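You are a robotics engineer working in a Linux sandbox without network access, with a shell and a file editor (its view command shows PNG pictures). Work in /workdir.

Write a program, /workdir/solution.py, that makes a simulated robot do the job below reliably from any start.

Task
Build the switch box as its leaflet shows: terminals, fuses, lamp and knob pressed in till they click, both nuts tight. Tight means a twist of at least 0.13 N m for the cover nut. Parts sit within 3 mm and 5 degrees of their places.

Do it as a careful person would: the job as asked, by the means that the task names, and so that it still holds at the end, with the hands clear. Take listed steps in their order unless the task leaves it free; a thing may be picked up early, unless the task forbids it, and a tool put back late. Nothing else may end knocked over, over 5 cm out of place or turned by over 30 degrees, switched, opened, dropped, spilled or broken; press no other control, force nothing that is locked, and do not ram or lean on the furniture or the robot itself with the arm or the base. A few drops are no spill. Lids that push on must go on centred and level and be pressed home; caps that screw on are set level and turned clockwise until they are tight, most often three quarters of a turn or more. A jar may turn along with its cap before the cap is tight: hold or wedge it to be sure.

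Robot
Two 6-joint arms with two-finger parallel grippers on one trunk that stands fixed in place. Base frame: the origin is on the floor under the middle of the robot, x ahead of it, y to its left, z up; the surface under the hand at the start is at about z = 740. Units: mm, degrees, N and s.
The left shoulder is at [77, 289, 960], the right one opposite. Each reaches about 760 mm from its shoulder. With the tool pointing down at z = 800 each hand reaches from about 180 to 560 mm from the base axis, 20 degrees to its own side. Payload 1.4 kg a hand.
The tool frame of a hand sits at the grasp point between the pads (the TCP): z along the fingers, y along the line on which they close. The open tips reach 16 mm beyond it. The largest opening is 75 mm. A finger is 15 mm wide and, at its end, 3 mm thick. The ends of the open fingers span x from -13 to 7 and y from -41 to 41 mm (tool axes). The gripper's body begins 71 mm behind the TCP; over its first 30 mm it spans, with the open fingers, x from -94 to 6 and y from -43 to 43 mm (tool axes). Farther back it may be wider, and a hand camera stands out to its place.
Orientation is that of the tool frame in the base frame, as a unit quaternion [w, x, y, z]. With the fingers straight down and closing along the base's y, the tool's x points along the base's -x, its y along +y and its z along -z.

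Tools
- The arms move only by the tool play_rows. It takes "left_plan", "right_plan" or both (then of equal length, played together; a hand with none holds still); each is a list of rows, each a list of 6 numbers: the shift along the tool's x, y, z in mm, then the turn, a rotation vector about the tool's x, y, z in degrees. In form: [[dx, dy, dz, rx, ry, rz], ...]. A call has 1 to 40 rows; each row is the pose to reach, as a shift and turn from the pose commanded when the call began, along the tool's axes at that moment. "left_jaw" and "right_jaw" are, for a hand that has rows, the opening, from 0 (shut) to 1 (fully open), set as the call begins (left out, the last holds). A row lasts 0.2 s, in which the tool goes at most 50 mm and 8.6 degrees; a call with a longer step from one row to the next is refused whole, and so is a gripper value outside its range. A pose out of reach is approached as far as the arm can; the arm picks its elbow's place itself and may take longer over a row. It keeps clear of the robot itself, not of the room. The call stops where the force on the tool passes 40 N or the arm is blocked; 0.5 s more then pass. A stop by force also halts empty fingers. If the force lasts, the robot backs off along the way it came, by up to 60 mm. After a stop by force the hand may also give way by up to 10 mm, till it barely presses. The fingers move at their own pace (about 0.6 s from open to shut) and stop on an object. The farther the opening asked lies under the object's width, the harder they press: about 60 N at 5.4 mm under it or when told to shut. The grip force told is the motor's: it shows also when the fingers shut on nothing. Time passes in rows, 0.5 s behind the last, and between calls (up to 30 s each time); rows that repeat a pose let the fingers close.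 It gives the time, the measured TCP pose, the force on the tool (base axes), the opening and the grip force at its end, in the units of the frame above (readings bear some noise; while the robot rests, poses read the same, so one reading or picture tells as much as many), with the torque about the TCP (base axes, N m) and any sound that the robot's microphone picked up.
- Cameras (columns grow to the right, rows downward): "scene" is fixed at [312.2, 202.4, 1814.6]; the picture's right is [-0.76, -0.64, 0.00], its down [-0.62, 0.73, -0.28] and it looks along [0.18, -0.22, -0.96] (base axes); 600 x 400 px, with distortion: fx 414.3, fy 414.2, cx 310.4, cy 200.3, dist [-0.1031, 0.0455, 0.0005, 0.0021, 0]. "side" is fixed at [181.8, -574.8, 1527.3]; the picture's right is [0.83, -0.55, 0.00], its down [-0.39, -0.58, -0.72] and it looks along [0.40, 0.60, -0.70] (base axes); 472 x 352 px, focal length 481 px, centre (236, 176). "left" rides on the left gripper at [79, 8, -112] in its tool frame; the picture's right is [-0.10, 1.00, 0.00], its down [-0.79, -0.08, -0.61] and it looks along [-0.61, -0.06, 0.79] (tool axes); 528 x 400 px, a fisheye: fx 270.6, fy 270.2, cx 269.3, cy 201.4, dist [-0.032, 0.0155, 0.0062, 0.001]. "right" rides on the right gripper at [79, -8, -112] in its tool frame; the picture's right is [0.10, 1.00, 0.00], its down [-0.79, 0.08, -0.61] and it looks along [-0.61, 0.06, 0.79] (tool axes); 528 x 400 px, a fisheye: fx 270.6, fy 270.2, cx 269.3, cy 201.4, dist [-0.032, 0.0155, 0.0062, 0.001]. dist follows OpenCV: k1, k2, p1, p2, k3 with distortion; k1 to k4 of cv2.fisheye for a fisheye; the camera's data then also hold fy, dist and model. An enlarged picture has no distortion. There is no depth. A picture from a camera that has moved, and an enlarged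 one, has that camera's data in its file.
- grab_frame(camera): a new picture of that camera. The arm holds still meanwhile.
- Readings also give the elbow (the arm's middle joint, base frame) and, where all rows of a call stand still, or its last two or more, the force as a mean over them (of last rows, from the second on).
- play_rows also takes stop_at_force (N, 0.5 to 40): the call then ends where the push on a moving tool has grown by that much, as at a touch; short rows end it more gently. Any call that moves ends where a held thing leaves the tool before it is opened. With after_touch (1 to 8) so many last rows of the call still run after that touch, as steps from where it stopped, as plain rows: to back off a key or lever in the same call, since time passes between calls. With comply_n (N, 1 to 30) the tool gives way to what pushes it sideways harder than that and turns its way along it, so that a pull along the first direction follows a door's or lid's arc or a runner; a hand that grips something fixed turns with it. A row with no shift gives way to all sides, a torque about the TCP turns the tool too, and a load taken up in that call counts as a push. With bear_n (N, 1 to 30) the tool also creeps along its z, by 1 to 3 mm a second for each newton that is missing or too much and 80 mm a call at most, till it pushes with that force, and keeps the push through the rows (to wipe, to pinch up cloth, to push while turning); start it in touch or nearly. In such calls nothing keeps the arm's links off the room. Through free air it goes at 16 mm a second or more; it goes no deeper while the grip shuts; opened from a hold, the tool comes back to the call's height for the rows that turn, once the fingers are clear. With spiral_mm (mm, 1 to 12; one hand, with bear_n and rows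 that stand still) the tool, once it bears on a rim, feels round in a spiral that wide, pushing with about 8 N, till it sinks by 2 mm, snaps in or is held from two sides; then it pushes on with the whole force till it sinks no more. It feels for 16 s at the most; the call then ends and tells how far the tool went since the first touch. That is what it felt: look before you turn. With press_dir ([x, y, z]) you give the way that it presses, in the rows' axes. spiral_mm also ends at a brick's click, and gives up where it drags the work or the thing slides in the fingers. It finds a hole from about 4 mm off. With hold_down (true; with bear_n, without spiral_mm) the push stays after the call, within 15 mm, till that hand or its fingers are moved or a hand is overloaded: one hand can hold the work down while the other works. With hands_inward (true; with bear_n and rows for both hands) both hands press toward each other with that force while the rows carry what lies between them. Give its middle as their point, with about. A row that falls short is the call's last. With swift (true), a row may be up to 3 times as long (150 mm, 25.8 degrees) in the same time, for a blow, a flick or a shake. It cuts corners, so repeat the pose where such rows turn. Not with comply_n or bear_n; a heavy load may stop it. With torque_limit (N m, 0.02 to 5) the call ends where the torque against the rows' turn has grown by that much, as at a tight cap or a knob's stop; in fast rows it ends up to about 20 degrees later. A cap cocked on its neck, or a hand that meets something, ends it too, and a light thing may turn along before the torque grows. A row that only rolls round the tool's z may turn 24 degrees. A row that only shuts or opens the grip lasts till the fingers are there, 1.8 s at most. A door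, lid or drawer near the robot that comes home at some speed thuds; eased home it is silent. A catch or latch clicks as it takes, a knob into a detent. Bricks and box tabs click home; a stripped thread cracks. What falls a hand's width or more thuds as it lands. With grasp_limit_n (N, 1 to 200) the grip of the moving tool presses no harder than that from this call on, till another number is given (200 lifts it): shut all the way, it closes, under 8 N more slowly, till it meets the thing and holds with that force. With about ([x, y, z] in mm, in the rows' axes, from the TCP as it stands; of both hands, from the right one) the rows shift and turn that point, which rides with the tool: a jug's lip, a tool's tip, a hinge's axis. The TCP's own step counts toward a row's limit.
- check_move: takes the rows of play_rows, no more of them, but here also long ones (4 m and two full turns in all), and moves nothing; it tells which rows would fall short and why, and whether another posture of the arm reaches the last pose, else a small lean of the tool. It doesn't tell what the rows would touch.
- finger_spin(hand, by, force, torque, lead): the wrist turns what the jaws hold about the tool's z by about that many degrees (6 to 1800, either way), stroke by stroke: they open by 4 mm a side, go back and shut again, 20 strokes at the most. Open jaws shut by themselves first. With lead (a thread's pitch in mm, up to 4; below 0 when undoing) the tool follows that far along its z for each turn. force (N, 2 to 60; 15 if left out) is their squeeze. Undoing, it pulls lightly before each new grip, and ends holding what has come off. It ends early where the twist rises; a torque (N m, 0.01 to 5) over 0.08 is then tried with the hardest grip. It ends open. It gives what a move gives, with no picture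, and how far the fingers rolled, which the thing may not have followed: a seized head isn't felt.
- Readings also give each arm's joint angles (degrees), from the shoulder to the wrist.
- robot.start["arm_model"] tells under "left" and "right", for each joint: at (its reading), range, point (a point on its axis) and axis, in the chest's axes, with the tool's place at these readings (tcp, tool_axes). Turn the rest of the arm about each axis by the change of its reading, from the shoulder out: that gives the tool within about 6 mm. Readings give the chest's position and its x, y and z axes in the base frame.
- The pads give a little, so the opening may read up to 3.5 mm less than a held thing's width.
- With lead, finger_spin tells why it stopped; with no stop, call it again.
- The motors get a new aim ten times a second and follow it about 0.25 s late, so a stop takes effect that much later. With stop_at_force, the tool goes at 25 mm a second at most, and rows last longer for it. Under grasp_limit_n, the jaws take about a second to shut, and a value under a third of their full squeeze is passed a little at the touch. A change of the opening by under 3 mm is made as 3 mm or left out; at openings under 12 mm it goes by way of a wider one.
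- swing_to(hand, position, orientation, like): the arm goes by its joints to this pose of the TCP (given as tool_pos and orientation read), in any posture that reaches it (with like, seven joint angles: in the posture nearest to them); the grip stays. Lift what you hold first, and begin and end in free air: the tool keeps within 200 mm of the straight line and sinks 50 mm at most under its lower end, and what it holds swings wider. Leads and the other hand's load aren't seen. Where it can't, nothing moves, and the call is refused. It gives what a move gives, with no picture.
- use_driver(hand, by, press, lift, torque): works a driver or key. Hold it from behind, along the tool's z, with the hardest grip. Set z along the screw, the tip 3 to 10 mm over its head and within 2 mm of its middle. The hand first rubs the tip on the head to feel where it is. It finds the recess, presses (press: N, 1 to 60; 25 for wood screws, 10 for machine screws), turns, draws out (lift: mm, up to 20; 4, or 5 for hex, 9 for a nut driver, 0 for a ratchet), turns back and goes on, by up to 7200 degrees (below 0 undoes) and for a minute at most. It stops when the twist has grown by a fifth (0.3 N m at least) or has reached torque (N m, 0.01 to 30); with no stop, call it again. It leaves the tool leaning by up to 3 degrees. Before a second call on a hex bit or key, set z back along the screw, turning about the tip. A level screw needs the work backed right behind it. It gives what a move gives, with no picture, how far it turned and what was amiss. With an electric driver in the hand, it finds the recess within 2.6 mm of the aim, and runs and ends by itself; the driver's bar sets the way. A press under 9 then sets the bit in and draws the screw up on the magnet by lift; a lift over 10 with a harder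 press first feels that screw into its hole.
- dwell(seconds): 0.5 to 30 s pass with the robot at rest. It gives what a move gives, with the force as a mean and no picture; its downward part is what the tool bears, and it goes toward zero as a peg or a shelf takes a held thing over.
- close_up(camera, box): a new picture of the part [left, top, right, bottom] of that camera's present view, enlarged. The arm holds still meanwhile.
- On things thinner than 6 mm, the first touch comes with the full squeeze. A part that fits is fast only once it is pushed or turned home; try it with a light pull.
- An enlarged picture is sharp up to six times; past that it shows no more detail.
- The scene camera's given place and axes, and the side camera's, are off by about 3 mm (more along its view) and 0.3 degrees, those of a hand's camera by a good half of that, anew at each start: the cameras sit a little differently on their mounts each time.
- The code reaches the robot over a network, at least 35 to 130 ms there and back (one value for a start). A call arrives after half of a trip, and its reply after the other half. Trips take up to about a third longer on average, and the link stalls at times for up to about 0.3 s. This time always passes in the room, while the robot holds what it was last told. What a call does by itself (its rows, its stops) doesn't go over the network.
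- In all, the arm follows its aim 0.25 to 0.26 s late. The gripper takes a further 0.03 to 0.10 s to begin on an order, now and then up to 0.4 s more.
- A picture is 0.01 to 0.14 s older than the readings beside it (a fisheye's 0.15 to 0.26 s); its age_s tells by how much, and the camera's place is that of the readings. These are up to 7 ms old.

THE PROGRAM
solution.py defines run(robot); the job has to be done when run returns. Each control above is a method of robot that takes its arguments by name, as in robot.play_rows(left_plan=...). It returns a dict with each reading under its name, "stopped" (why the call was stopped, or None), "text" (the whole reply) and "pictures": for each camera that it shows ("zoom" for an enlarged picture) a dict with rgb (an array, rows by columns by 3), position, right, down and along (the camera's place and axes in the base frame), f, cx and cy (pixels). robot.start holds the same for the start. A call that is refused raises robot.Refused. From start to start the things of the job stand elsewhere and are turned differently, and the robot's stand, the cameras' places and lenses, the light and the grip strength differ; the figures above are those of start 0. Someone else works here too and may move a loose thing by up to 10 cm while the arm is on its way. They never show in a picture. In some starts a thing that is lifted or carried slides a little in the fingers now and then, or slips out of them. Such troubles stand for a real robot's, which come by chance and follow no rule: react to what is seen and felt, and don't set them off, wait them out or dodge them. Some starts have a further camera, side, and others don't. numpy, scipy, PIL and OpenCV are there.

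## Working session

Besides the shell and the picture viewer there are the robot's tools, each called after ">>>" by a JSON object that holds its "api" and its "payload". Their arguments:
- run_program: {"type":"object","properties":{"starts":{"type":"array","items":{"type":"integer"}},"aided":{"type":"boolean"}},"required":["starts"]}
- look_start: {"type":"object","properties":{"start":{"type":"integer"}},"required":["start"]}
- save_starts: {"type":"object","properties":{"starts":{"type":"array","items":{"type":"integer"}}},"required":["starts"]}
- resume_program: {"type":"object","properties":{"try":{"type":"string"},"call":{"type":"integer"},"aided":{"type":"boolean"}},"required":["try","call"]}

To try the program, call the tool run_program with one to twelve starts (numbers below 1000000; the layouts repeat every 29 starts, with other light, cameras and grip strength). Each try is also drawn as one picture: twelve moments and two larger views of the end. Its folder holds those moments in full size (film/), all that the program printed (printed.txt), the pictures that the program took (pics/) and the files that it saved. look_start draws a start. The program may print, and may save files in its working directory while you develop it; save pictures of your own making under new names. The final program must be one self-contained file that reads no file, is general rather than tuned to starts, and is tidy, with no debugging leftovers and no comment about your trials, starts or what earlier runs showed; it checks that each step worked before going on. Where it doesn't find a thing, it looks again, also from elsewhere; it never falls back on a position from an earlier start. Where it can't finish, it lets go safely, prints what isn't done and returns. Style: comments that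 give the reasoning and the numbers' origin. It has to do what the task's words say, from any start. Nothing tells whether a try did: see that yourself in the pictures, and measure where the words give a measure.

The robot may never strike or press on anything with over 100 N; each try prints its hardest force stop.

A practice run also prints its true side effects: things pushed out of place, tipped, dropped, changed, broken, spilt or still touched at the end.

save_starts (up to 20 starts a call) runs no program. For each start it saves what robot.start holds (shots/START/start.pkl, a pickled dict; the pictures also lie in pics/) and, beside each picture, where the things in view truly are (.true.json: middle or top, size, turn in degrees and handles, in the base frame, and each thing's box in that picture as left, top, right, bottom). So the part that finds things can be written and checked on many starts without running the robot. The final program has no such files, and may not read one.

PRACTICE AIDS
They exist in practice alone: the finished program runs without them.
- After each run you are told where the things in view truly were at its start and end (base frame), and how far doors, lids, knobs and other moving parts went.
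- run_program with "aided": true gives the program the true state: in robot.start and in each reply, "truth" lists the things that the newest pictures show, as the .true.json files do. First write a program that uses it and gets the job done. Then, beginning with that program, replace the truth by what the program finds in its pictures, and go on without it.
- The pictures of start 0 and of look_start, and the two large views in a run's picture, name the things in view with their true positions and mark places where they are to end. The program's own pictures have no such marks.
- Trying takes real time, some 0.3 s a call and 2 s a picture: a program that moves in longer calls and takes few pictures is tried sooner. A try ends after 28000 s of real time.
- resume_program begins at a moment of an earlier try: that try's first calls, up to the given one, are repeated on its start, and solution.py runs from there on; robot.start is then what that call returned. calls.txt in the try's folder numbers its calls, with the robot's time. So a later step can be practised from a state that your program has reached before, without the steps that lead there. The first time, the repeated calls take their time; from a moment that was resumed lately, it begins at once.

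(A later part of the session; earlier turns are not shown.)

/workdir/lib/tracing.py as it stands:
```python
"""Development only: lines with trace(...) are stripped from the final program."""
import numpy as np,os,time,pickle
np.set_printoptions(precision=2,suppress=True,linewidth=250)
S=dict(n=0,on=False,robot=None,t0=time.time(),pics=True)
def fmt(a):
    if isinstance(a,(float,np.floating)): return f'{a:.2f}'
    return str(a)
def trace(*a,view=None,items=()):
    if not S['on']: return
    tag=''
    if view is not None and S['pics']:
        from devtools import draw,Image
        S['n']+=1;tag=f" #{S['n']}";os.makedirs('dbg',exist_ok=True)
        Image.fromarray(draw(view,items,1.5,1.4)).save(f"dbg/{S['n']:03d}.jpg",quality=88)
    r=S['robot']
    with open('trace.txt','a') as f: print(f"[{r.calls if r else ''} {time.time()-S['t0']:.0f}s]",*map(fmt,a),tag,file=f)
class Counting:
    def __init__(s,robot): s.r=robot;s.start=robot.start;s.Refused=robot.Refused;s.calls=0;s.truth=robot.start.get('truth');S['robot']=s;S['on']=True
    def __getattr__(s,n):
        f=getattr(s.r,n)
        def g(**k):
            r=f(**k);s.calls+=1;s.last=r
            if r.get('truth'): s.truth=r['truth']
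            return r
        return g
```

```bash
cd /workdir && cat lib/geometry.py lib/shapes.py lib/models.py
```

```text
import functools
import heapq
import itertools

import cv2
import numpy as np
from scipy.spatial import ConvexHull, cKDTree
from scipy.spatial.transform import Rotation
from tracing import trace

# ----------------------------------------------------------------------------------------------------
# Geometry. Poses are 4 x 4 matrices, lengths are in mm and angles in degrees.
# ----------------------------------------------------------------------------------------------------

X, Y, Z = np.eye(3)


def rot(vector):
    """The rotation matrix of a rotation vector."""
    return cv2.Rodrigues(np.radians(np.asarray(vector, float)))[0]


def rvec(R):
    return Rotation.from_matrix(R[:3, :3]).as_rotvec(degrees=True)


def frame(R=np.eye(3), p=(0, 0, 0)):
    T = np.eye(4)
    T[:3, :3], T[:3, 3] = R, p
    return T


def shift(p):
    return frame(p=p)


def turn(vector, about=(0, 0, 0)):
    R = rot(vector)
    return frame(R, about - R @ about)


def inv(T):
    return frame(T[:3, :3].T, -T[:3, :3].T @ T[:3, 3])


def apply(T, points):
    return np.asarray(points, float) @ T[:3, :3].T + T[:3, 3]


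def twist(v):
    """A pose from a shift and a rotation vector."""
    return frame(rot(v[3:]), v[:3])


def untwist(T):
    return np.r_[T[:3, 3], rvec(T)]


def norm(v):
    return np.linalg.norm(v, axis=-1)


def unit(v):
    v = np.asarray(v, float)
    return v / np.maximum(norm(v), 1e-9)[..., None]


def angle(a, b):
    return np.degrees(np.arccos(np.clip(unit(a) @ unit(b), -1, 1)))


def between(A, B, share):
    return frame(A[:3, :3] @ rot(share * rvec(inv(A) @ B)), A[:3, 3] + share * (B - A)[:3, 3])


def rectangle(x0, x1, y0, y1, cut=0.0):
    """The outline of a rectangle, its corners cut off by `cut`."""
    if not cut:
        return [(x0, y0), (x1, y0), (x1, y1), (x0, y1)]
    return [(x0 + cut, y0), (x1 - cut, y0), (x1, y0 + cut), (x1, y1 - cut),
            (x1 - cut, y1), (x0 + cut, y1), (x0, y1 - cut), (x0, y0 + cut)]


# ----------------------------------------------------------------------------------------------------
# Kinematics, with the link lengths of robot.start["arm_model"]. The joints are taken as azimuth,
# shoulder, elbow, wrist pitch, wrist yaw and roll, with the same signs for both arms.
# ----------------------------------------------------------------------------------------------------

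SIDE = {'left': 1, 'right': -1}
BASE = {hand: np.array([60.0, 300.0 * side, 960.0]) for hand, side in SIDE.items()}
SHOULDER_OUT, UPPER_ARM, FOREARM, WRIST = 20.0, 264.0, np.array([245.0, 0.0, 60.0]), 74.0
TCP = np.array([44.0, 0.0, 166.3])             # from the wrist's middle, in the tool's axes
DOWN = np.diag([-1.0, 1.0, -1.0])              # the tool's axes with the fingers straight down
JOINT_LOW = np.array([-100, -60, 18, -88, -88, -118.0])    # the arm model's ranges, cut to the room ahead
JOINT_HIGH = np.array([100, 110, 165, 88, 88, 118.0])


def chain(hand, q):
    """The tool's pose, and a point on each joint's axis with that axis."""
    R = rot(Z * q[0])
    points, axes = [BASE[hand]], [Z]
    for link, bend in ((X * SHOULDER_OUT, q[1]), (Z * UPPER_ARM, q[2] - 90), (FOREARM, q[3] - 90)):
        points.append(points[-1] + R @ link)
        axes.append(R[:, 1])
        R = R @ rot(Y * bend)
    points += [points[-1] - R[:, 2] * WRIST] * 2
    axes.append(R[:, 0])
    R = R @ rot(X * q[4])
    axes.append(R[:, 2])
    R = R @ rot(Z * q[5]) @ DOWN
    return frame(R, points[-1] + R @ TCP), np.array(points), np.array(axes)


def fk(hand, q):
    return chain(hand, q)[0]


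def jacobian(hand, q, point=(0, 0, 0)):
    """Shift of a point of the tool and turn of the tool, in the base's axes, for a degree of each joint."""
    T, points, axes = chain(hand, q)
    return np.vstack([np.radians(np.cross(axes, apply(T, point) - points)).T, axes.T])


def ik(hand, T):
    """The joints for one tool pose or an array of them. Out of reach, the elbow comes out straight."""
    R = T[..., :3, :3]
    wrist = T[..., :3, 3] - R @ TCP - BASE[hand]
    azimuth = np.arctan2(wrist[..., 1], wrist[..., 0])
    c, s = np.cos(azimuth)[..., None], np.sin(azimuth)[..., None]
    R = R @ DOWN
    out, across = c * R[..., 0, :] + s * R[..., 1, :], c * R[..., 1, :] - s * R[..., 0, :]
    pitch = np.arctan2(out[..., 2], R[..., 2, 2])
    x = norm(wrist[..., :2]) - SHOULDER_OUT + WRIST * np.sin(pitch)
    z = wrist[..., 2] + WRIST * np.cos(pitch)
    fore = norm(FOREARM)
    bend = np.arccos(np.clip((x * x + z * z - UPPER_ARM ** 2 - fore ** 2) / (2 * UPPER_ARM * fore), -1, 1))
    shoulder = np.arctan2(x, z) - np.arctan2(fore * np.sin(bend), UPPER_ARM + fore * np.cos(bend))
    elbow = bend + np.arctan2(FOREARM[2], FOREARM[0])
    yaw, roll = np.arcsin(np.clip(-across[..., 2], -1, 1)), np.arctan2(across[..., 0], across[..., 1])
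    return np.degrees(np.stack([azimuth, shoulder, elbow, np.pi + pitch - shoulder - elbow, yaw, roll], axis=-1))


def joint_room(q):
    """How far the nearest joint is from its limit. Near straight, 4 degrees of the elbow are worth one."""
    return np.minimum((q - JOINT_LOW) * [1, 1, 0.25, 1, 1, 1], JOINT_HIGH - q).min(axis=-1)


def weight_torques(hand, q):
    """Rough torques (N m) of the links' weights on the joints; only their pattern matters."""
    T, points, axes = chain(hand, q)
    masses = np.array([0, 1.2, 1.0, 0.45, 0.4, 0.7])
    middles = np.vstack([(points[:5] + points[1:]) / 2, points[5] + T[:3, 2] * 75])
    return np.array([np.cross(masses[j:] @ (middles[j:] - points[j]), -Z * 9.81e-3) @ axes[j] for j in range(6)])


def adjoint(T):
    """Takes a twist in the frame T into the frame that T is given in."""
    R = T[:3, :3]
    return np.block([[R, np.radians(np.cross(T[:3, 3], R.T)).T], [np.zeros((3, 3)), R]])
from geometry import *

# ----------------------------------------------------------------------------------------------------
# Shapes
# ----------------------------------------------------------------------------------------------------


class Shape:
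    """A thing as convex solids (to hide and to collide) and as edges (to be found in pictures)."""

    def __init__(self, step):
        self.step = step
        self.hulls, self.rods, self.soft, self.rounding = [], [], [], {}
        self.points, self.tangents = np.zeros((0, 3)), np.zeros((0, 3))

    def add_edge(self, points, tangents):
        self.points = np.vstack([self.points, points])
        self.tangents = np.vstack([self.tangents, tangents])

    def line(self, *corners):
        for a, b in zip(np.array(corners[:-1], float), np.array(corners[1:], float)):
            n = max(1, round(norm(b - a) / self.step - 0.13))
            self.add_edge(a + np.outer((np.arange(n) + 0.5) / n, b - a), np.tile(unit(b - a), (n, 1)))

    def circle(self, x, y, z, r):
        a = np.linspace(0, 2 * np.pi, max(12, int(2 * np.pi * r / self.step)), endpoint=False)
        self.add_edge(np.c_[x + r * np.cos(a), y + r * np.sin(a), z + 0 * a], np.c_[-np.sin(a), np.cos(a), 0 * a])

    def prism(self, outline, axis, low, high, edges='lhs'):
        """A convex outline drawn out along an axis, with edges at its (l)ow end, (h)igh end and (s)ides."""
        ends = [np.insert(np.array(outline, float), axis, v, axis=1) for v in (low, high)]
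        self.hulls.append(np.vstack(ends))
        for key, ring in zip('lh', ends):
            if key in edges:
                self.line(*ring, ring[0])
        if 's' in edges:
            for a, b in zip(*ends):
                self.line(a, b)

    def block(self, x0, x1, y0, y1, z0, z1, edges='lhs', cut=0.0):
        self.prism(rectangle(x0, x1, y0, y1, cut), 2, z0, z1, edges)

    def soft_block(self, low, high, r):
        """A block whose edges are rounded with radius r."""
        self.block(*np.c_[low, high].ravel(), '')
        self.rounding[len(self.hulls) - 1] = 0.35 * r
        middle, half, axes = np.add(low, high) / 2, np.subtract(high, low) / 2 - r, np.eye(3)
        for k, a, b in itertools.product(range(3), (-1, 1), (-1, 1)):
            a, b = a * axes[k - 1], b * axes[k - 2]
            for t in np.linspace(-half[k], half[k], round(2 * half[k] / self.step - 0.13) + 2)[1:-1]:
                self.soft.append([middle + (a + b) * half + t * axes[k], axes[k], a * r, b * r])

    def rod(self, x, y, r, z0, z1, edges='lhs'):
        a = np.arange(12) * np.pi / 6
        self.prism(np.c_[x + r * np.cos(a), y + r * np.sin(a)], 2, z0, z1, '')
        for key, z in zip('lh', (z0, z1)):
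            if key in edges:
                self.circle(x, y, z, r)
        if 's' in edges:
            self.rods.append((x, y, r, z0, z1))

    def done(self):
        faces = [np.unique(ConvexHull(h).equations.round(5), axis=0) for h in self.hulls]
        most = max(len(f) for f in faces)
        self.planes = np.array([np.vstack([f] + [f[:1]] * (most - len(f))) for f in faces], np.float32)
        self.rounding = np.array([[self.rounding.get(i, 0)] for i in range(len(faces))], np.float32)
        self.corners = np.vstack(self.hulls)
        self.low, self.high = self.corners.min(axis=0), self.corners.max(axis=0)
        self.soft = np.reshape(self.soft, (-1, 4, 3))
        return self

    def edges(self, eye):
        """Points and tangents of all edges, with the outlines of round parts as seen from `eye`."""
        points, tangents = [self.points], [self.tangents]
        if len(self.soft):
            # A rounded edge shows in its middle where both its faces are seen, else where the view grazes it.
            core, along, a, b = self.soft.transpose(1, 0, 2)
            facing = [((eye - core - n) * n).sum(axis=1) > 0 for n in (a, b)]
            graze = unit(np.cross(along, eye - core))
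            graze *= np.sign((graze * (a + b)).sum(axis=1, keepdims=True))
            out = np.where((facing[0] != facing[1])[:, None], graze, unit(a + b))
            points.append(core + out * norm(a)[:, None])
            tangents.append(along)
        for x, y, r, z0, z1 in self.rods:
            n = max(2, round((z1 - z0) / self.step - 0.13))
            z = z0 + (np.arange(n) + 0.5) / n * (z1 - z0)
            toward = np.arctan2(eye[1] - y, eye[0] - x)
            aside = np.arccos(r / max(np.hypot(eye[0] - x, eye[1] - y), r))
            for a in (toward - aside, toward + aside):
                points.append(np.c_[x + r * np.cos(a) + 0 * z, y + r * np.sin(a) + 0 * z, z])
                tangents.append(np.tile(Z, (n, 1)))
        return np.vstack(points), np.vstack(tangents)

    def hides(self, points, eye, grow=-0.12):
        """Which points the solids, grown by `grow`, hide from `eye`."""
        normal, offset = self.planes[..., :3], self.planes[..., 3] + self.rounding - np.float32(grow)
        start = (normal @ eye.astype(np.float32) + offset)[..., None]
        rate = normal @ (points - eye).astype(np.float32).T
        t = -start / np.where(np.abs(rate) < 1e-6, np.float32(1e-6), rate)
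        enter = np.where(rate <= -1e-6, t, 0).max(axis=1)
        leave = np.where(rate > -1e-6, t, 1).min(axis=1)
        return (enter < np.minimum(leave, 1)).any(axis=0)

    def distance(self, points):
        """Each point's distance from the nearest solid (below 0 inside; too small off corners)."""
        heights = self.planes[..., :3] @ np.asarray(points, np.float32).T + self.planes[..., 3:]
        return heights.max(axis=1).min(axis=0)

    def skin(self):
        """Points on the solids' edges, at most 4 mm apart."""
        pairs = [h[list(pair)] for h in self.hulls for face in ConvexHull(h).simplices
                 for pair in itertools.combinations(face, 2)]
        points = np.vstack([np.linspace(a, b, int(norm(b - a) / 4) + 2) for a, b in pairs])
        return points[np.unique((points / 2).round(), axis=0, return_index=True)[1]]
from shapes import *

# ----------------------------------------------------------------------------------------------------
# The things. All sizes were measured in enlarged pictures. The box's frame has its origin on the board
# under the box's middle; the switch is at its -x side and the rail at its +y end.
# ----------------------------------------------------------------------------------------------------

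RIM, COVER_TOP, STUD_TOP, SHAFT_TOP = 42.0, 45.0, 58.0, 55.0
RAIL_X, RAIL_TOP, HOLDER_TOP = 16.0, 11.0, 17.7
SLOTS, HOLDERS, STUDS = (15.95, 32.95, 49.95), (-16.0, -46.0), (76.0, -76.0)     # their y
NOTCH_X, NOTCH_Y, NOTCH_FLOOR = -30.0, 90.0, 20.0
SHAFT, LAMP_HOLE = (-36.0, 40.0), (-36.0, -40.0)
BOARD, BOARD_HALF = 12.0, np.array([160.0, 330.0])      # its thickness, and half its size round the box
NESTS, NEST_TOP = [(35.0, -175.0), (35.0, -235.0)], 12.0      # pairs of bars on which a fuse can stand
LAMP_RING = (35.0, -295.0)


def box_shape():
    s = Shape(2.0)
    for m in (1, -1):
        s.block(m * 59, m * 56, -91.5, 91.5, 0, RIM, '')
        s.line((m * 58.85, -91.5, RIM), (m * 58.85, 91.5, RIM))
        for z in (4, RIM):
            s.line((m * 56, -88.5, z), (m * 56, 88.5, z))
        s.line((-56, m * 88.5, 4), (56, m * 88.5, 4))
        for corner, notch in ((-59, NOTCH_X - 11), (59, NOTCH_X + 11)):
            s.block(corner, notch, m * 91.5, m * 88.5, 0, RIM, '')
            for y, x in ((m * 91.45, corner), (m * 88.55, corner * 56 / 59)):
                s.line((x, y, RIM), (notch, y, RIM), (notch, y, NOTCH_FLOOR), (NOTCH_X, y, NOTCH_FLOOR))
            s.line((corner, m * 91.5, 4), (corner, m * 91.5, RIM))
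        s.block(NOTCH_X - 11, NOTCH_X + 11, m * 91.5, m * 88.5, 0, NOTCH_FLOOR, '')
    s.block(-59, 59, -91.5, 91.5, 0, 4, '')
    for y in STUDS:
        s.rod(0, y, 4.85, 4, RIM)
        s.rod(0, y, 2.95, RIM, STUD_TOP - 1, 's')
        s.circle(0, y, STUD_TOP, 2.1)
    s.rod(*SHAFT, 12.75, 4, 35.9)
    s.rod(*SHAFT, 3.0, 36, SHAFT_TOP - 1, 's')
    s.circle(*SHAFT, SHAFT_TOP + 0.2, 1.8)
    for y in HOLDERS:
        s.block(RAIL_X - 22.85, RAIL_X + 22.85, y - 10.9, y + 10.9, 4.3, HOLDER_TOP - 0.1, 'lh', 2.0)
        for m in (1, -1):
            s.circle(RAIL_X + m * 12, y, HOLDER_TOP - 0.1, 3.35)
    s.block(RAIL_X - 10.75, RAIL_X + 10.75, 3.8, 61.3, 4, RAIL_TOP, 'h')
    for y in 7.45 + 17 * np.arange(4):      # the dividers between the terminals' slots
        s.prism([(y - 0.75, RAIL_TOP), (y + 0.75, RAIL_TOP), (y + 0.75, 16.8), (y, 18.8), (y - 0.75, 16.8)],
                0, RAIL_X - 10.9, RAIL_X + 10.9, '')
        s.line((RAIL_X - 10.9, y, 18.8), (RAIL_X + 10.9, y, 18.8))
        for m in (1, -1):
            s.line(*[(RAIL_X + x, y + m * 0.75, z)
                     for x, z in ((-10.9, 16.8), (-10.9, RAIL_TOP), (10.9, RAIL_TOP), (10.9, 16.8))])
    return s.done()


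def fixtures_shape():
    """What stands fixed on the board beside the box."""
    s = Shape(1.5)
    for (x, y), m in itertools.product(NESTS, (1, -1)):
        s.block(x - 21, x + 21, y + m * 4.5, y + m * 11.5, 0, NEST_TOP)
    s.rod(*LAMP_RING, 12, 0, 11.5)
    return s.done()


def ground_shape():
    """The board and the table under it."""
    s = Shape(8.0)
    s.block(*np.c_[-BOARD_HALF, BOARD_HALF].ravel(), -BOARD, 0, 'h')
    s.block(-600, 600, -900, 900, -BOARD - 50, -BOARD, '')
    return s.done()


def surroundings_shape():
    """Room that is left to other things: all behind the board, and a low layer off its ends."""
    s = Shape(8.0)
    x, y = BOARD_HALF
    s.block(x + 35, 600, -900, 900, -BOARD, 300, '')
    for m in (1, -1):
        s.block(-x - 40, 600, m * (y + 60), m * 900, -BOARD, 30, '')
    return s.done()


# A part's frame has its origin in the part's middle and stands as the part does in the finished box.
def terminal_shape():
    s = Shape(1.3)
    s.soft_block((-20, -7, -8), (20, 7, 14), 0.8)
    for m in (1, -1):
        s.prism([(m * 20, -8), (m * 20, -14), (m * 13.4, -14), (m * 11.3, -10.9), (m * 11.3, -8)], 1, -7, 7)
        s.circle(m * 9, 0, 14.2, 3.5)
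        s.line(*[(m * 20.1, y, z) for y, z in rectangle(-4, 4, -3, 5) + [(-4, -3)]])
    return s.done()


def fuse_shape():
    s = Shape(1.3)
    s.soft_block((-21, -9, -4), (21, 9, 14), 1.5)
    for m in (1, -1):
        s.rod(m * 12, 0, 2.95, -11, -4, 'hs')
        s.rod(m * 12, 0, 1.3, -14, -11, 'l')
    return s.done()


def grommet_shape():
    s = Shape(1.3)
    s.block(-10.55, 10.55, -2, 2, -9.5, 12.5, '')
    for m in (1, -1):
        s.block(-14, 14, m * 2.05, m * 6.5, -12.5, 12.5, '')
        s.line(*[(x, m * 6.5, z) for x, z in rectangle(-14, 14, -12.5, 12.5) + [(-14, -12.5)]])
        for k in (1, -1):
            s.line(*[(k * x, m * y, 12.5) for x, y in ((14, 6.5), (14, 2.05), (10.55, 2.05), (10.55, 0))])
            s.line((k * 14, m * 2.05, -9), (k * 14, m * 2.05, 12.5))
    return s.done()


def nut_shape():
    s = Shape(1.1)
    s.rod(0, 0, 10.7, -2.4, 7.4)
    s.rod(0, 0, 7.2, -7.3, -2.4, 'ls')
    s.circle(0, 0, 7.4, 3.25)
    s.circle(0, 0, -7.3, 3.6)
    return s.done()


def knob_shape():
    s = Shape(1.3)
    s.rod(0, 0, 13.7, -8, 5, 'ls')
    s.rod(0, 0, 13.0, 5, 7.9, 'h')
    return s.done()


def lamp_shape():
    s = Shape(1.2)
    s.rod(0, 0, 8.75, 3.6, 14.0, 'ls')
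    s.rod(0, 0, 7.0, 14.0, 16.0, '')
    s.rod(0, 0, 11, -0.2, 3.6)
    s.rod(0, 0, 7.4, -16, -0.2, 's')
    return s.done()


def cover_shape():
    """The cover's origin is in the middle of its upper face."""
    s = Shape(2.5)
    s.block(-60.1, 60.1, -92.5, 92.5, -3, 0, 'h', 3.0)
    for x, y, r in ((0, STUDS[0], 3.7), (0, STUDS[1], 3.7), (*SHAFT, 4.0), (*LAMP_HOLE, 7.8)):
        s.circle(x, y, 0, r)
    s.soft_block((4.3, -29.3, 11), (15.7, 29.3, 21.5), 1.0)
    for m in (1, -1):
        s.block(4.6, 15.4, m * 29.1, m * 19.2, 0, 11, 'ls')
    return s.done()


BOX, FIXTURES, GROUND, SURROUNDINGS = box_shape(), fixtures_shape(), ground_shape(), surroundings_shape()

# A finger is a wedge with a flat inner face. Rows: the tool's z, the x of its slanted back, its thickness.
TIP, FINGER_FRONT = 16.0, 6.5
FINGER = np.array([(TIP, -5.5, 2.6), (0, -19, 5.0), (-14, -28, 7.8), (-30, -49, 18), (-50, -94, 26), (-66, -94, 26)])
PAD = 0.4                                      # a finger's face lies this much outside the opening read


@functools.lru_cache(None)
def gripper_shape(opening):
    """The gripper as its camera sees it, with the fingers' outlines as edges."""
    s = Shape(1.0)
    for m in (1, -1):
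        def out(thickness):
            return m * (opening / 2 + PAD + thickness)
        for rows in zip(FINGER[:-1], FINGER[1:]):
            s.hulls.append(np.array([(x, out(y), z) for z, back, thick in rows
                                     for x in (FINGER_FRONT, back) for y in (0, thick)]))
        s.line((-26.3, out(0), -12), (-17.5, out(0), 2), (-5.3, out(0), 15.5), (5.5, out(0), TIP))
        s.line(*[(FINGER_FRONT, out(y), z) for y, z in ((0.3, 15), (1.8, 15), (2.6, 14), (5, 0), (7.8, -14))])
    s.block(-94, FINGER_FRONT, -45, 45, -100, -60, '')
    return s.done()


def gripper_skin():
    """Points all over the shut gripper, and for each the way it goes as the fingers open."""
    points, sides = [], []
    for z in np.r_[np.arange(TIP, -30, -3.0), np.arange(-32, -67, -6.0)]:
        back, thick = (np.interp(-z, -FINGER[:, 0], FINGER[:, k]) for k in (1, 2))
        gap = 3 if z > -30 else 8
        xs = np.linspace(back, FINGER_FRONT, int((FINGER_FRONT - back) / gap) + 2)
        ys = np.linspace(0, thick, int(thick / gap) + 2)
        for x, y, m in itertools.product(xs, ys, (1, -1)):
            if x in xs[[0, -1]] or y in ys[[0, -1]]:
                points.append((x, m * (y + PAD), z))
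                sides.append(m)
    # The body, the motor and wrist behind it, the camera's rod, and the camera on either side of it.
    for box in ((-94, 6.5, -45, 45, -101, -66), (-80, -8, -36, 36, -200, -101),
                (0, 75, -14, 14, -127, -115), (74, 98, -20, 20, -133, -108)):
        grid = [np.linspace(a, b, int((b - a) / 12) + 2) for a, b in zip(box[::2], box[1::2])]
        shell = [p for p in itertools.product(*grid) if any(v in g[[0, -1]] for v, g in zip(p, grid))]
        points += shell
        sides += [0] * len(shell)
    return np.array(points), np.outer(sides, Y / 2)


SKIN, SKIN_OPENING = gripper_skin()
SKIN_HULL = SKIN[ConvexHull(SKIN).vertices]
```

```bash
cd /workdir && cat lib/vision.py lib/arm.py
```

```text
from models import *

# ----------------------------------------------------------------------------------------------------
# Fitting shapes to pictures
# ----------------------------------------------------------------------------------------------------


def camera_frame(picture):
    axes = np.array([picture['right'], picture['down'], picture['along']], float).T
    return frame(Rotation.from_matrix(axes).as_matrix(), picture['position'])


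def lens_pixels(picture, points):
    """Where points (camera's frame) show in a camera's whole picture, with its lens's distortion."""
    ray = points[:, :2] / np.maximum(points[:, 2:], 1)
    r = norm(ray)[:, None] + 1e-9
    d = picture.get('dist', np.zeros(4))
    if picture.get('model') == 'fisheye':
        t = np.arctan(r)
        ray = ray * t / r * (1 + d[0] * t ** 2 + d[1] * t ** 4 + d[2] * t ** 6 + d[3] * t ** 8)
    else:
        ray = ray * (1 + d[0] * np.minimum(r, 1) ** 2 + d[1] * np.minimum(r, 1) ** 4)
    return ray * [picture['f'], picture.get('fy', picture['f'])] + [picture['cx'], picture['cy']]


def zoom_box(picture, points, least=0):
    """The part of a camera's picture to enlarge so that it shows the points, if any of them are in view."""
    size = np.array(picture['rgb'].shape[1::-1])
    uv = np.clip(lens_pixels(picture, points), 0, size)
    # An enlarged picture gains detail up to six times.
    form = np.ones(2) if picture.get('model') == 'fisheye' else size / size[0]
    half = np.minimum(form * max((np.ptp(uv, axis=0) / form).max() / 2 + 3, size[0] / 12, least), size / 2)
    middle = np.clip((uv.min(axis=0) + uv.max(axis=0)) / 2, half, size - half)
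    return [int(v) for v in np.r_[middle - half, middle + half]]


class View:
    """An enlarged (so undistorted) picture, its camera's pose, and the things that may hide others in it."""

    def __init__(self, picture, T, screens=()):
        self.rgb, self.T, self.screens = picture['rgb'], T, list(screens)
        self.f, self.centre = picture['f'], np.array([picture['cx'], picture['cy']]) - 0.5
        self.size = np.array(self.rgb.shape[1::-1])
        # The logarithm makes an edge count alike in light and shade.
        self.tone = np.log(cv2.GaussianBlur(self.rgb.astype(np.float32), (0, 0), 0.8) + 25)

    def pixels(self, points):
        """Pixels of points that are given in the camera's frame."""
        return points[..., :2] / np.maximum(points[..., 2:], 1) * self.f + self.centre

    def project(self, points):
        return self.pixels(apply(inv(self.T), points))

    def rays(self, uv):
        return np.c_[(np.atleast_2d(uv) - self.centre) / self.f, np.ones(len(np.atleast_2d(uv)))] @ self.T[:3, :3].T

    def inside(self, uv, rim=3):
        return ((uv >= rim) & (uv <= self.size - 1 - rim)).all(axis=-1)

    def unscreened(self, points):
        """Which points no screen hides."""
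        free = np.ones(len(points), bool)
        for shape, place, grow in self.screens:
            back = inv(place)
            free[free] = ~shape.hides(apply(back, points[free]), apply(back, self.T[:3, 3]), grow)
        return free

    def visible(self, shape, T):
        """Points and tangents (shape's frame) of the edges that can be seen with the shape at T."""
        eye = apply(inv(T), self.T[:3, 3])
        points, tangents = shape.edges(eye)
        end_on = np.abs((unit(points - eye) * tangents).sum(axis=1)) > 0.97
        keep = np.flatnonzero(self.inside(self.project(apply(T, points))) & ~end_on)
        keep = keep[~shape.hides(points[keep], eye)]
        keep = keep[self.unscreened(apply(T, points[keep]))]
        return points[keep], tangents[keep]

    def normals(self, points, tangents):
        """Pixels of edge points (camera's frame) and the edges' normals in the picture."""
        uv = self.pixels(points)
        along = unit(self.pixels(points + 0.2 * tangents) - uv)
        return uv, np.c_[-along[:, 1], along[:, 0]]

    def crossings(self, uv, normal, reach):
        """Edges met within `reach` pixels along each normal: their offsets and their weights (0 to 1)."""
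        steps = np.arange(-reach - 2, reach + 3)
        along = np.c_[normal[:, 1], -normal[:, 0]]
        profile = 0
        for side in (-2, 0, 2):
            at = (uv[:, None] + side * along[:, None] + steps[:, None] * normal[:, None]).astype(np.float32)
            profile = profile + cv2.remap(self.tone, at, None, cv2.INTER_LINEAR, borderMode=cv2.BORDER_REPLICATE) / 3
        slope = norm(profile[:, 2:] - profile[:, :-2])
        before, here, after = slope[:, :-2], slope[:, 1:-1], slope[:, 2:]
        peak = (here > before) & (here >= after)
        offset = steps[2:-2] + peak * 0.5 * (before - after) / np.minimum(before - 2 * here + after, -1e-6)
        # A step of 0.08 in the logarithm is about three times the pictures' grain.
        return offset, peak * here ** 3 / (here ** 3 + 0.08 ** 3)

    def misses(self, points, tangents, T, blur):
        """Each edge point's miss in pixels, its weight, and its derivative by a twist in the shape's frame.

        Edges that are found farther off than about `blur` pixels count little."""
        C = inv(self.T) @ T
        seen = apply(C, points)
        uv, normal = self.normals(seen, tangents @ C[:3, :3].T)
        offset, weight = self.crossings(uv, normal, int(2.5 * blur) + 1)
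        weight = weight * np.exp(-0.5 * (offset / blur) ** 2)
        miss = (weight * offset).sum(axis=1) / (weight.sum(axis=1) + 1e-6)
        slope = np.c_[normal, -(normal * seen[:, :2]).sum(axis=1) / seen[:, 2]] * self.f / seen[:, 2:] @ C[:3, :3]
        return miss, weight.max(axis=1), np.c_[slope, np.radians(np.cross(points, slope))]


class Fit:
    """A shape moved from T till its edges lie on those of the pictures.

    `spread` is the covariance (or six deviations) of the twist, in the shape's frame, by which the shape may
    differ from `prior`. `found` is the share of its `count` visible edge points that the pictures show."""

    def __init__(self, views, shape, T, spread, blurs=(6, 4, 2.5, 1.5, 1.2), prior=None):
        prior = T if prior is None else prior
        spread = np.asarray(spread, float)
        stiff = np.linalg.inv(spread) if spread.ndim == 2 else np.diag(spread ** -2.0)
        found, self.information = np.zeros(0), np.zeros((6, 6))
        for blur in blurs:
            seen = [(view, *view.visible(shape, T)) for view in views]
            seen = [s for s in seen if len(s[1]) > 3]
            for _ in range(3 if seen else 0):
                terms = [view.misses(points, tangents, T, blur) for view, points, tangents in seen]
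                miss, found, slope = (np.concatenate(x) for x in zip(*terms))
                # Neighbouring points err alike, so each counts as a measure to two blurs only.
                weighted = slope * found[:, None] / (2 * blur) ** 2
                self.information = weighted.T @ slope
                pull = weighted.T @ miss - stiff @ untwist(inv(prior) @ T)
                T = T @ twist(np.linalg.solve(self.information + stiff, pull))
        self.T, self.count, self.found = T, len(found), found.sum() / max(len(found), 1)
        self.change = untwist(inv(prior) @ T)
        self.strain = float(self.change @ stiff @ self.change)
        self.spread = np.linalg.inv(self.information + stiff)


def search(view, shape, T, reach, turns=(0,), count=3):
    """Poses of the shape whose edges suit the picture best, up to `reach` pixels aside and turned by `turns`."""
    small = cv2.resize(view.tone, None, fx=0.5, fy=0.5, interpolation=cv2.INTER_AREA)
    gx, gy = (cv2.Sobel(small, cv2.CV_32F, *d, scale=0.25) for d in ((1, 0), (0, 1)))
    whole = np.sqrt((gx ** 2 + gy ** 2).sum(axis=2))
    n = int(reach / 2)
    maps = []
    for a in np.arange(12) * np.pi / 12:
        across = norm(gx * np.cos(a) + gy * np.sin(a))
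        suits = (across / (whole + 1e-6)) ** 8 * whole ** 2 / (whole ** 2 + 0.15 ** 2)
        maps.append(np.pad(cv2.GaussianBlur(suits.astype(np.float32), (0, 0), 1.2), n))
    points, tangents = view.visible(shape, T)
    if len(points) < 4:
        return [T]
    some = slice(None, None, 1 + len(points) // 300)
    middle = apply(inv(view.T) @ T, points.mean(axis=0))
    results = []
    for degrees in turns:
        C = turn(unit(middle) * degrees) @ inv(view.T) @ T
        uv, normal = view.normals(apply(C, points[some]), tangents[some] @ C[:3, :3].T)
        kind = np.round(np.arctan2(normal[:, 1], normal[:, 0]) * 12 / np.pi).astype(int) % 12
        score = np.zeros((2 * n + 1, 2 * n + 1), np.float32)
        for (u, v), k in zip((uv[view.inside(uv)] / 2).astype(int), kind[view.inside(uv)]):
            score += maps[k][v:v + 2 * n + 1, u:u + 2 * n + 1]
        for v, u in np.argwhere((score == cv2.dilate(score, np.ones((5, 5)))) & (score > 0.7 * score.max())):
            aim = np.r_[(view.pixels(middle) + 2 * np.array([u - n, v - n]) - view.centre) / view.f, 1]
            results.append((score[v, u], view.T @ turn(np.degrees(np.cross(unit(middle), unit(aim)))) @ C))
    results.sort(key=lambda result: -result[0])
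    return [pose for _, pose in results[:count]] or [T]
from vision import *

# ----------------------------------------------------------------------------------------------------
# An arm: moving its soft, sticky joints, and knowing where its tool truly is
# ----------------------------------------------------------------------------------------------------

# These were measured on the arms. A sliding joint trails its aim by LEAD (rows: going down, going up),
# and by LAG seconds of its speed; a joint at rest starts only when the aim leads by KICK more, and it
# comes to rest within about SCATTER of where it should.
LEAD = np.array([[-0.33, -1.45, -0.85, -0.75, -0.68, -0.55], [0.3, 1.15, 0.6, 0.7, 0.65, 0.55]])
KICK = np.array([0.03, 0.35, 0.25, 0.15, 0.2, 0.15])
SCATTER = np.array([0.09, 0.2, 0.25, 0.18, 0.1, 0.1])
LAG = np.array([0, 0, 0, 0.13, 0.13, 0.1])
STIFFNESS = np.array([80, 78, 76, 10, 10, 10.0])        # N m a radian
BACKLASH = 0.17                                         # play between a motor and its link, to each side
ROW_TIME, ROW_SHIFT, ROW_TURN, MOST_ROWS = 0.2, 48.0, 8.3, 40
FULL_OPENING = 75.0

# How the true tool may differ from the readings: the deviation of each unknown.
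UNKNOWNS = {'offset': [3.0] * 6,                        # of the joints' zeros
            'sag': [0.01, 0.3, 0.3, 1, 1, 0.01],        # degrees for each N m of the links' weight
            'slack': [0.15, 0.1, 0.1, 0.1, 0.15, 0.15],
            'base': [4, 4, 3, 0.35, 0.35, 0.3],         # the arm's stand against the box as first seen
            'local': [0.6, 0.6, 0.6, 0.12, 0.12, 0.12],     # what is left over; it fades as the arm moves
            'mount': [1.8, 1.8, 2.2, 0.2, 0.2, 0.2]}    # of the camera on the gripper
OFFSET, SAG, SLACK, STAND, LOCAL, MOUNT = (slice(6 * i, 6 * i + 6) for i in range(6))
DEVIATION = np.concatenate(list(UNKNOWNS.values()))


class Blocked(Exception):
    """The robot stopped a move by itself."""


def read_pose(reply, hand):
    w, x, y, z = reply[hand + '_orientation']
    return frame(Rotation.from_quat([x, y, z, w]).as_matrix(), reply[hand + '_tool_pos'])


class Arm:
    def __init__(self, robot, hand):
        self.robot, self.hand = robot, hand
        self.lens = robot.start['pictures'][hand]
        self.mount = inv(read_pose(robot.start, hand)) @ camera_frame(self.lens)
        self.lead = LEAD.copy()
        self.x, self.P = np.zeros(len(DEVIATION)), np.diag(DEVIATION ** 2)
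        self.x[SLACK] = -BACKLASH * np.array([1, 0.6, 0.6, 0.5, 1, 0.8])
        self.q, self.slack, self.sounds = None, np.zeros(6), []
        self.take(robot.start)
        self.aim, self.aim_known = self.q.copy(), False

    # Readings

    def take(self, reply):
        """Takes in a reply's readings. The joints are read to 0.1 degrees; the tool's place is finer."""
        j, m = reply[self.hand + '_joint angles'], SIDE[self.hand]
        q = np.array([-m * j[0], j[1], j[3], j[4], m * (j[5] - 90), m * j[6]])
        J = jacobian(self.hand, q)[:3]
        q = q + J.T @ np.linalg.solve(J @ J.T + 9 * np.eye(3), reply[self.hand + '_tool_pos'] - fk(self.hand, q)[:3, 3])
        if self.q is not None:
            self.slack = np.clip(self.slack + (q - self.q) / BACKLASH, -1, 1)
            kept = np.exp(-norm(jacobian(self.hand, q) @ (q - self.q) * [1, 1, 1, 4, 4, 4]) / 250)
            self.x[LOCAL] *= kept
            self.P[LOCAL] *= kept
            self.P[:, LOCAL] *= kept
            self.P[LOCAL, LOCAL] += np.diag((1 - kept ** 2) * DEVIATION[LOCAL] ** 2)
        self.q, self.reply = q, reply
        self.opening, self.squeeze = reply[self.hand + '_gripper_width'], reply[self.hand + '_gripper_force']
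        self.force = np.array(reply[self.hand + '_force'])
        self.sounds += [line for line in reply['text'].lower().splitlines() if 'sound' in line or 'hear' in line]

    def errors(self, q, x):
        return x[OFFSET] + x[SAG] * weight_torques(self.hand, q) + x[SLACK] * self.slack

    def tool(self, q=None, x=None):
        """The true pose of the tool at the joint readings q."""
        q, x = self.q if q is None else q, self.x if x is None else x
        return self.stand(x) @ fk(self.hand, q + self.errors(q, x)) @ twist(x[LOCAL])

    def stand(self, x):
        return shift(x[STAND][:3]) @ turn(x[STAND][3:], BASE[self.hand])

    def camera(self, q=None, x=None):
        return self.tool(q, x) @ self.mount @ twist((self.x if x is None else x)[MOUNT])

    def joints(self, T):
        """The joint readings at which the tool truly is at T. For an array of poses the sag is taken as now."""
        q = ik(self.hand, inv(self.stand(self.x)) @ T @ inv(twist(self.x[LOCAL])))
        return q - self.errors(q - self.errors(q, self.x) if q.ndim == 1 else self.q, self.x)

    # Seeing

    def look(self, points, margin=0):
        """An enlarged picture that shows these points and `margin` pixels round them."""
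        box = zoom_box(self.lens, apply(inv(self.camera()), points), margin)
        picture = self.robot.close_up(camera=self.hand, box=box)['pictures']['zoom']
        return View(picture, self.camera(), [(gripper_shape(round(self.opening)), self.tool(), 1.5)])

    def learn(self, view, shape, T, on_hand=False, least=0.5):
        """Corrects the arm's errors by a shape whose pose is known, in the room or on the hand (a Kalman step).

        Tells whether the shape was found."""
        def seen(x):
            return inv(self.mount @ twist(x[MOUNT]) if on_hand else self.camera(x=x)) @ T
        back, before = inv(seen(self.x)), self.x.copy()
        H = np.array([untwist(back @ seen(self.x + 0.01 * e)) / 0.01 for e in np.eye(len(self.x))]).T
        spread = H @ self.P @ H.T + np.diag([0.15, 0.15, 0.15, 0.06, 0.06, 0.06]) ** 2
        prior = view.T @ seen(self.x)
        doubt = 2.5 * np.sqrt(np.diag(spread))
        reach, swivel = norm(doubt[:3]) * view.f / norm(seen(self.x)[:3, 3]), int(doubt[3:].max() / 2)
        starts = search(view, shape, prior, min(reach, 130), 2 * np.arange(-swivel, swivel + 1), 4) if reach > 12 else [prior]
        fit = max((Fit([view], shape, start, spread, prior=prior) for start in starts), key=lambda f: f.found)
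        trace('learn', self.hand, len(starts), fit.count, fit.found, fit.strain, fit.change, view=view, items=[(shape, fit.T)])
        if fit.found < least or fit.count < 40 or fit.strain > 60:
            return False
        gain = self.P @ H.T @ np.linalg.inv(spread)
        for _ in range(3):
            self.x = before + gain @ (fit.change - untwist(back @ seen(self.x)) + H @ (self.x - before))
        self.P -= gain @ (spread - fit.spread) @ gain.T
        view.T = self.camera()
        view.screens[:1] = [(gripper_shape(round(self.opening)), self.tool(), 1.5)]
        return True

    # Moving

    def play(self, aims, opening=None, **options):
        """Plays a list of joint aims as rows, splitting steps that are too long for a row."""
        poses = [fk(self.hand, self.aim)]
        for a, b in zip([self.aim, *aims], aims):
            step = untwist(inv(poses[-1]) @ fk(self.hand, b))
            n = int(1.05 * max(norm(step[:3]) / ROW_SHIFT, norm(step[3:]) / ROW_TURN)) + 1
            poses += [fk(self.hand, a + (b - a) * (i + 1) / n) for i in range(n)]
        if opening is not None:
            options[self.hand + '_jaw'] = float(np.clip(opening / FULL_OPENING, 0, 1))
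        self.aim = np.array(aims[-1])
        # A call's rows turn by less than half a turn, so that their rotation vectors run on smoothly.
        for first in range(0, len(poses) - 1, MOST_ROWS // 2):
            rows = [untwist(inv(poses[first]) @ T).tolist() for T in poses[first + 1:first + 1 + MOST_ROWS // 2]]
            self.take(self.robot.play_rows(**{self.hand + '_plan': rows}, **options))
            if self.reply['stopped']:
                self.aim, self.aim_known = self.q.copy(), False
                raise Blocked(self.reply['stopped'])

    def swing(self, q):
        """A move by the robot's own planner, after which the aim is known exactly."""
        T = fk(self.hand, q)
        x, y, z, w = Rotation.from_matrix(T[:3, :3]).as_quat()
        self.take(self.robot.swing_to(hand=self.hand, position=T[:3, 3].tolist(), orientation=[w, x, y, z]))
        self.aim, self.aim_known = np.array(q), not self.reply['stopped']

    def leading(self, path):
        """The aims that take the joints along a path (a point a row), friction and lag allowed for."""
        aims, lead, last = [], np.clip(self.aim - self.q, *self.lead), self.q
        for q in path:
            moves = np.abs(q - last) > 0.08
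            lead = np.where(moves, np.where(q > last, self.lead[1], self.lead[0]), lead)
            aims.append(np.where(moves, q, last) + lead + moves * (q - last) * LAG / ROW_TIME)
            last = np.where(moves, q, last)
        return aims

    def follow(self, path, opening=None, rests=1):
        """Goes along a path of joint readings and comes to rest at its end."""
        before, path = self.q, list(path) + [path[-1]] * rests
        self.play(self.leading(path), opening)
        # A joint that has slid some way shows its friction.
        lead, slid = self.aim - self.q, self.q - before
        for k, sense in enumerate((-1, 1)):
            shows = (sense * slid > 2) & (np.abs(lead - self.lead[k]) < 0.6)
            self.lead[k] += 0.12 * shows * (lead - self.lead[k])

    def line(self, T, speed=40.0):
        """The path that takes the tool straight to T, at `speed` mm a second and slower toward its end."""
        here = self.tool()
        step = untwist(inv(here) @ T)
        n = int(max(norm(step[:3]), 5 * norm(step[3:])) / speed / ROW_TIME * 1.3) + 1
        return [self.joints(between(here, T, np.sin(np.pi / 2 * (i + 1) / n))) for i in range(n)]

    def go(self, T, speed=40.0, opening=None):
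        self.follow(self.line(T, speed), opening)

    def miss(self, T, point=(0, 0, 0)):
        """What is missing till the tool is at T: the shift of a point of it and the turn, in the base's axes."""
        here = self.tool()
        return np.r_[apply(T, point) - apply(here, point), rvec(T @ inv(here))]

    def settle(self, T, point=(0, 0, 0), within=(0.7, 2.0, 1.2, 1.2), tries=5):
        """Trims the tool's pose till a point of it is `within` T: sideways, in height, in lean and in turn.

        A joint lands only roughly where it is sent, so each trim moves just those joints that gain by it."""
        scale = np.array(within)[[0, 0, 1, 2, 2, 3]]
        for attempt in range(tries + 1):
            miss = self.miss(T, point) / scale
            if max(norm(miss[:2]), abs(miss[2]), norm(miss[3:5]), abs(miss[5])) < 1:
                return True
            if attempt < tries:
                J, best = jacobian(self.hand, self.q, point) / scale[:, None], (np.inf, None)
                for used in np.array(list(itertools.product((0, 1), repeat=6))[1:]):
                    A = J * used
                    step = np.linalg.solve(A.T @ A + 0.15 * np.eye(6), A.T @ miss)
                    left = norm(miss - A @ step) ** 2 + ((A * SCATTER) ** 2).sum()
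                    best = min(best, (left, step), key=lambda option: option[0])
                step = best[1]
                aim = np.where(step == 0, self.aim, self.q + step + np.where(step > 0, self.lead[1], self.lead[0]))
                self.play([aim + np.sign(step) * KICK, aim, aim])
        return False

    def loading(self, force, point=(0, 0, 0), torque=(0, 0, 0)):
        """How far the joints' aims have to lead for the tool to push with `force` at a point and to twist."""
        J = jacobian(self.hand, self.q, point)
        return np.degrees((np.degrees(J[:3]).T @ force / 1000 + J[3:].T @ torque) / STIFFNESS)

    def jaws(self, opening, **options):
        self.play([self.aim], opening, **options)
```

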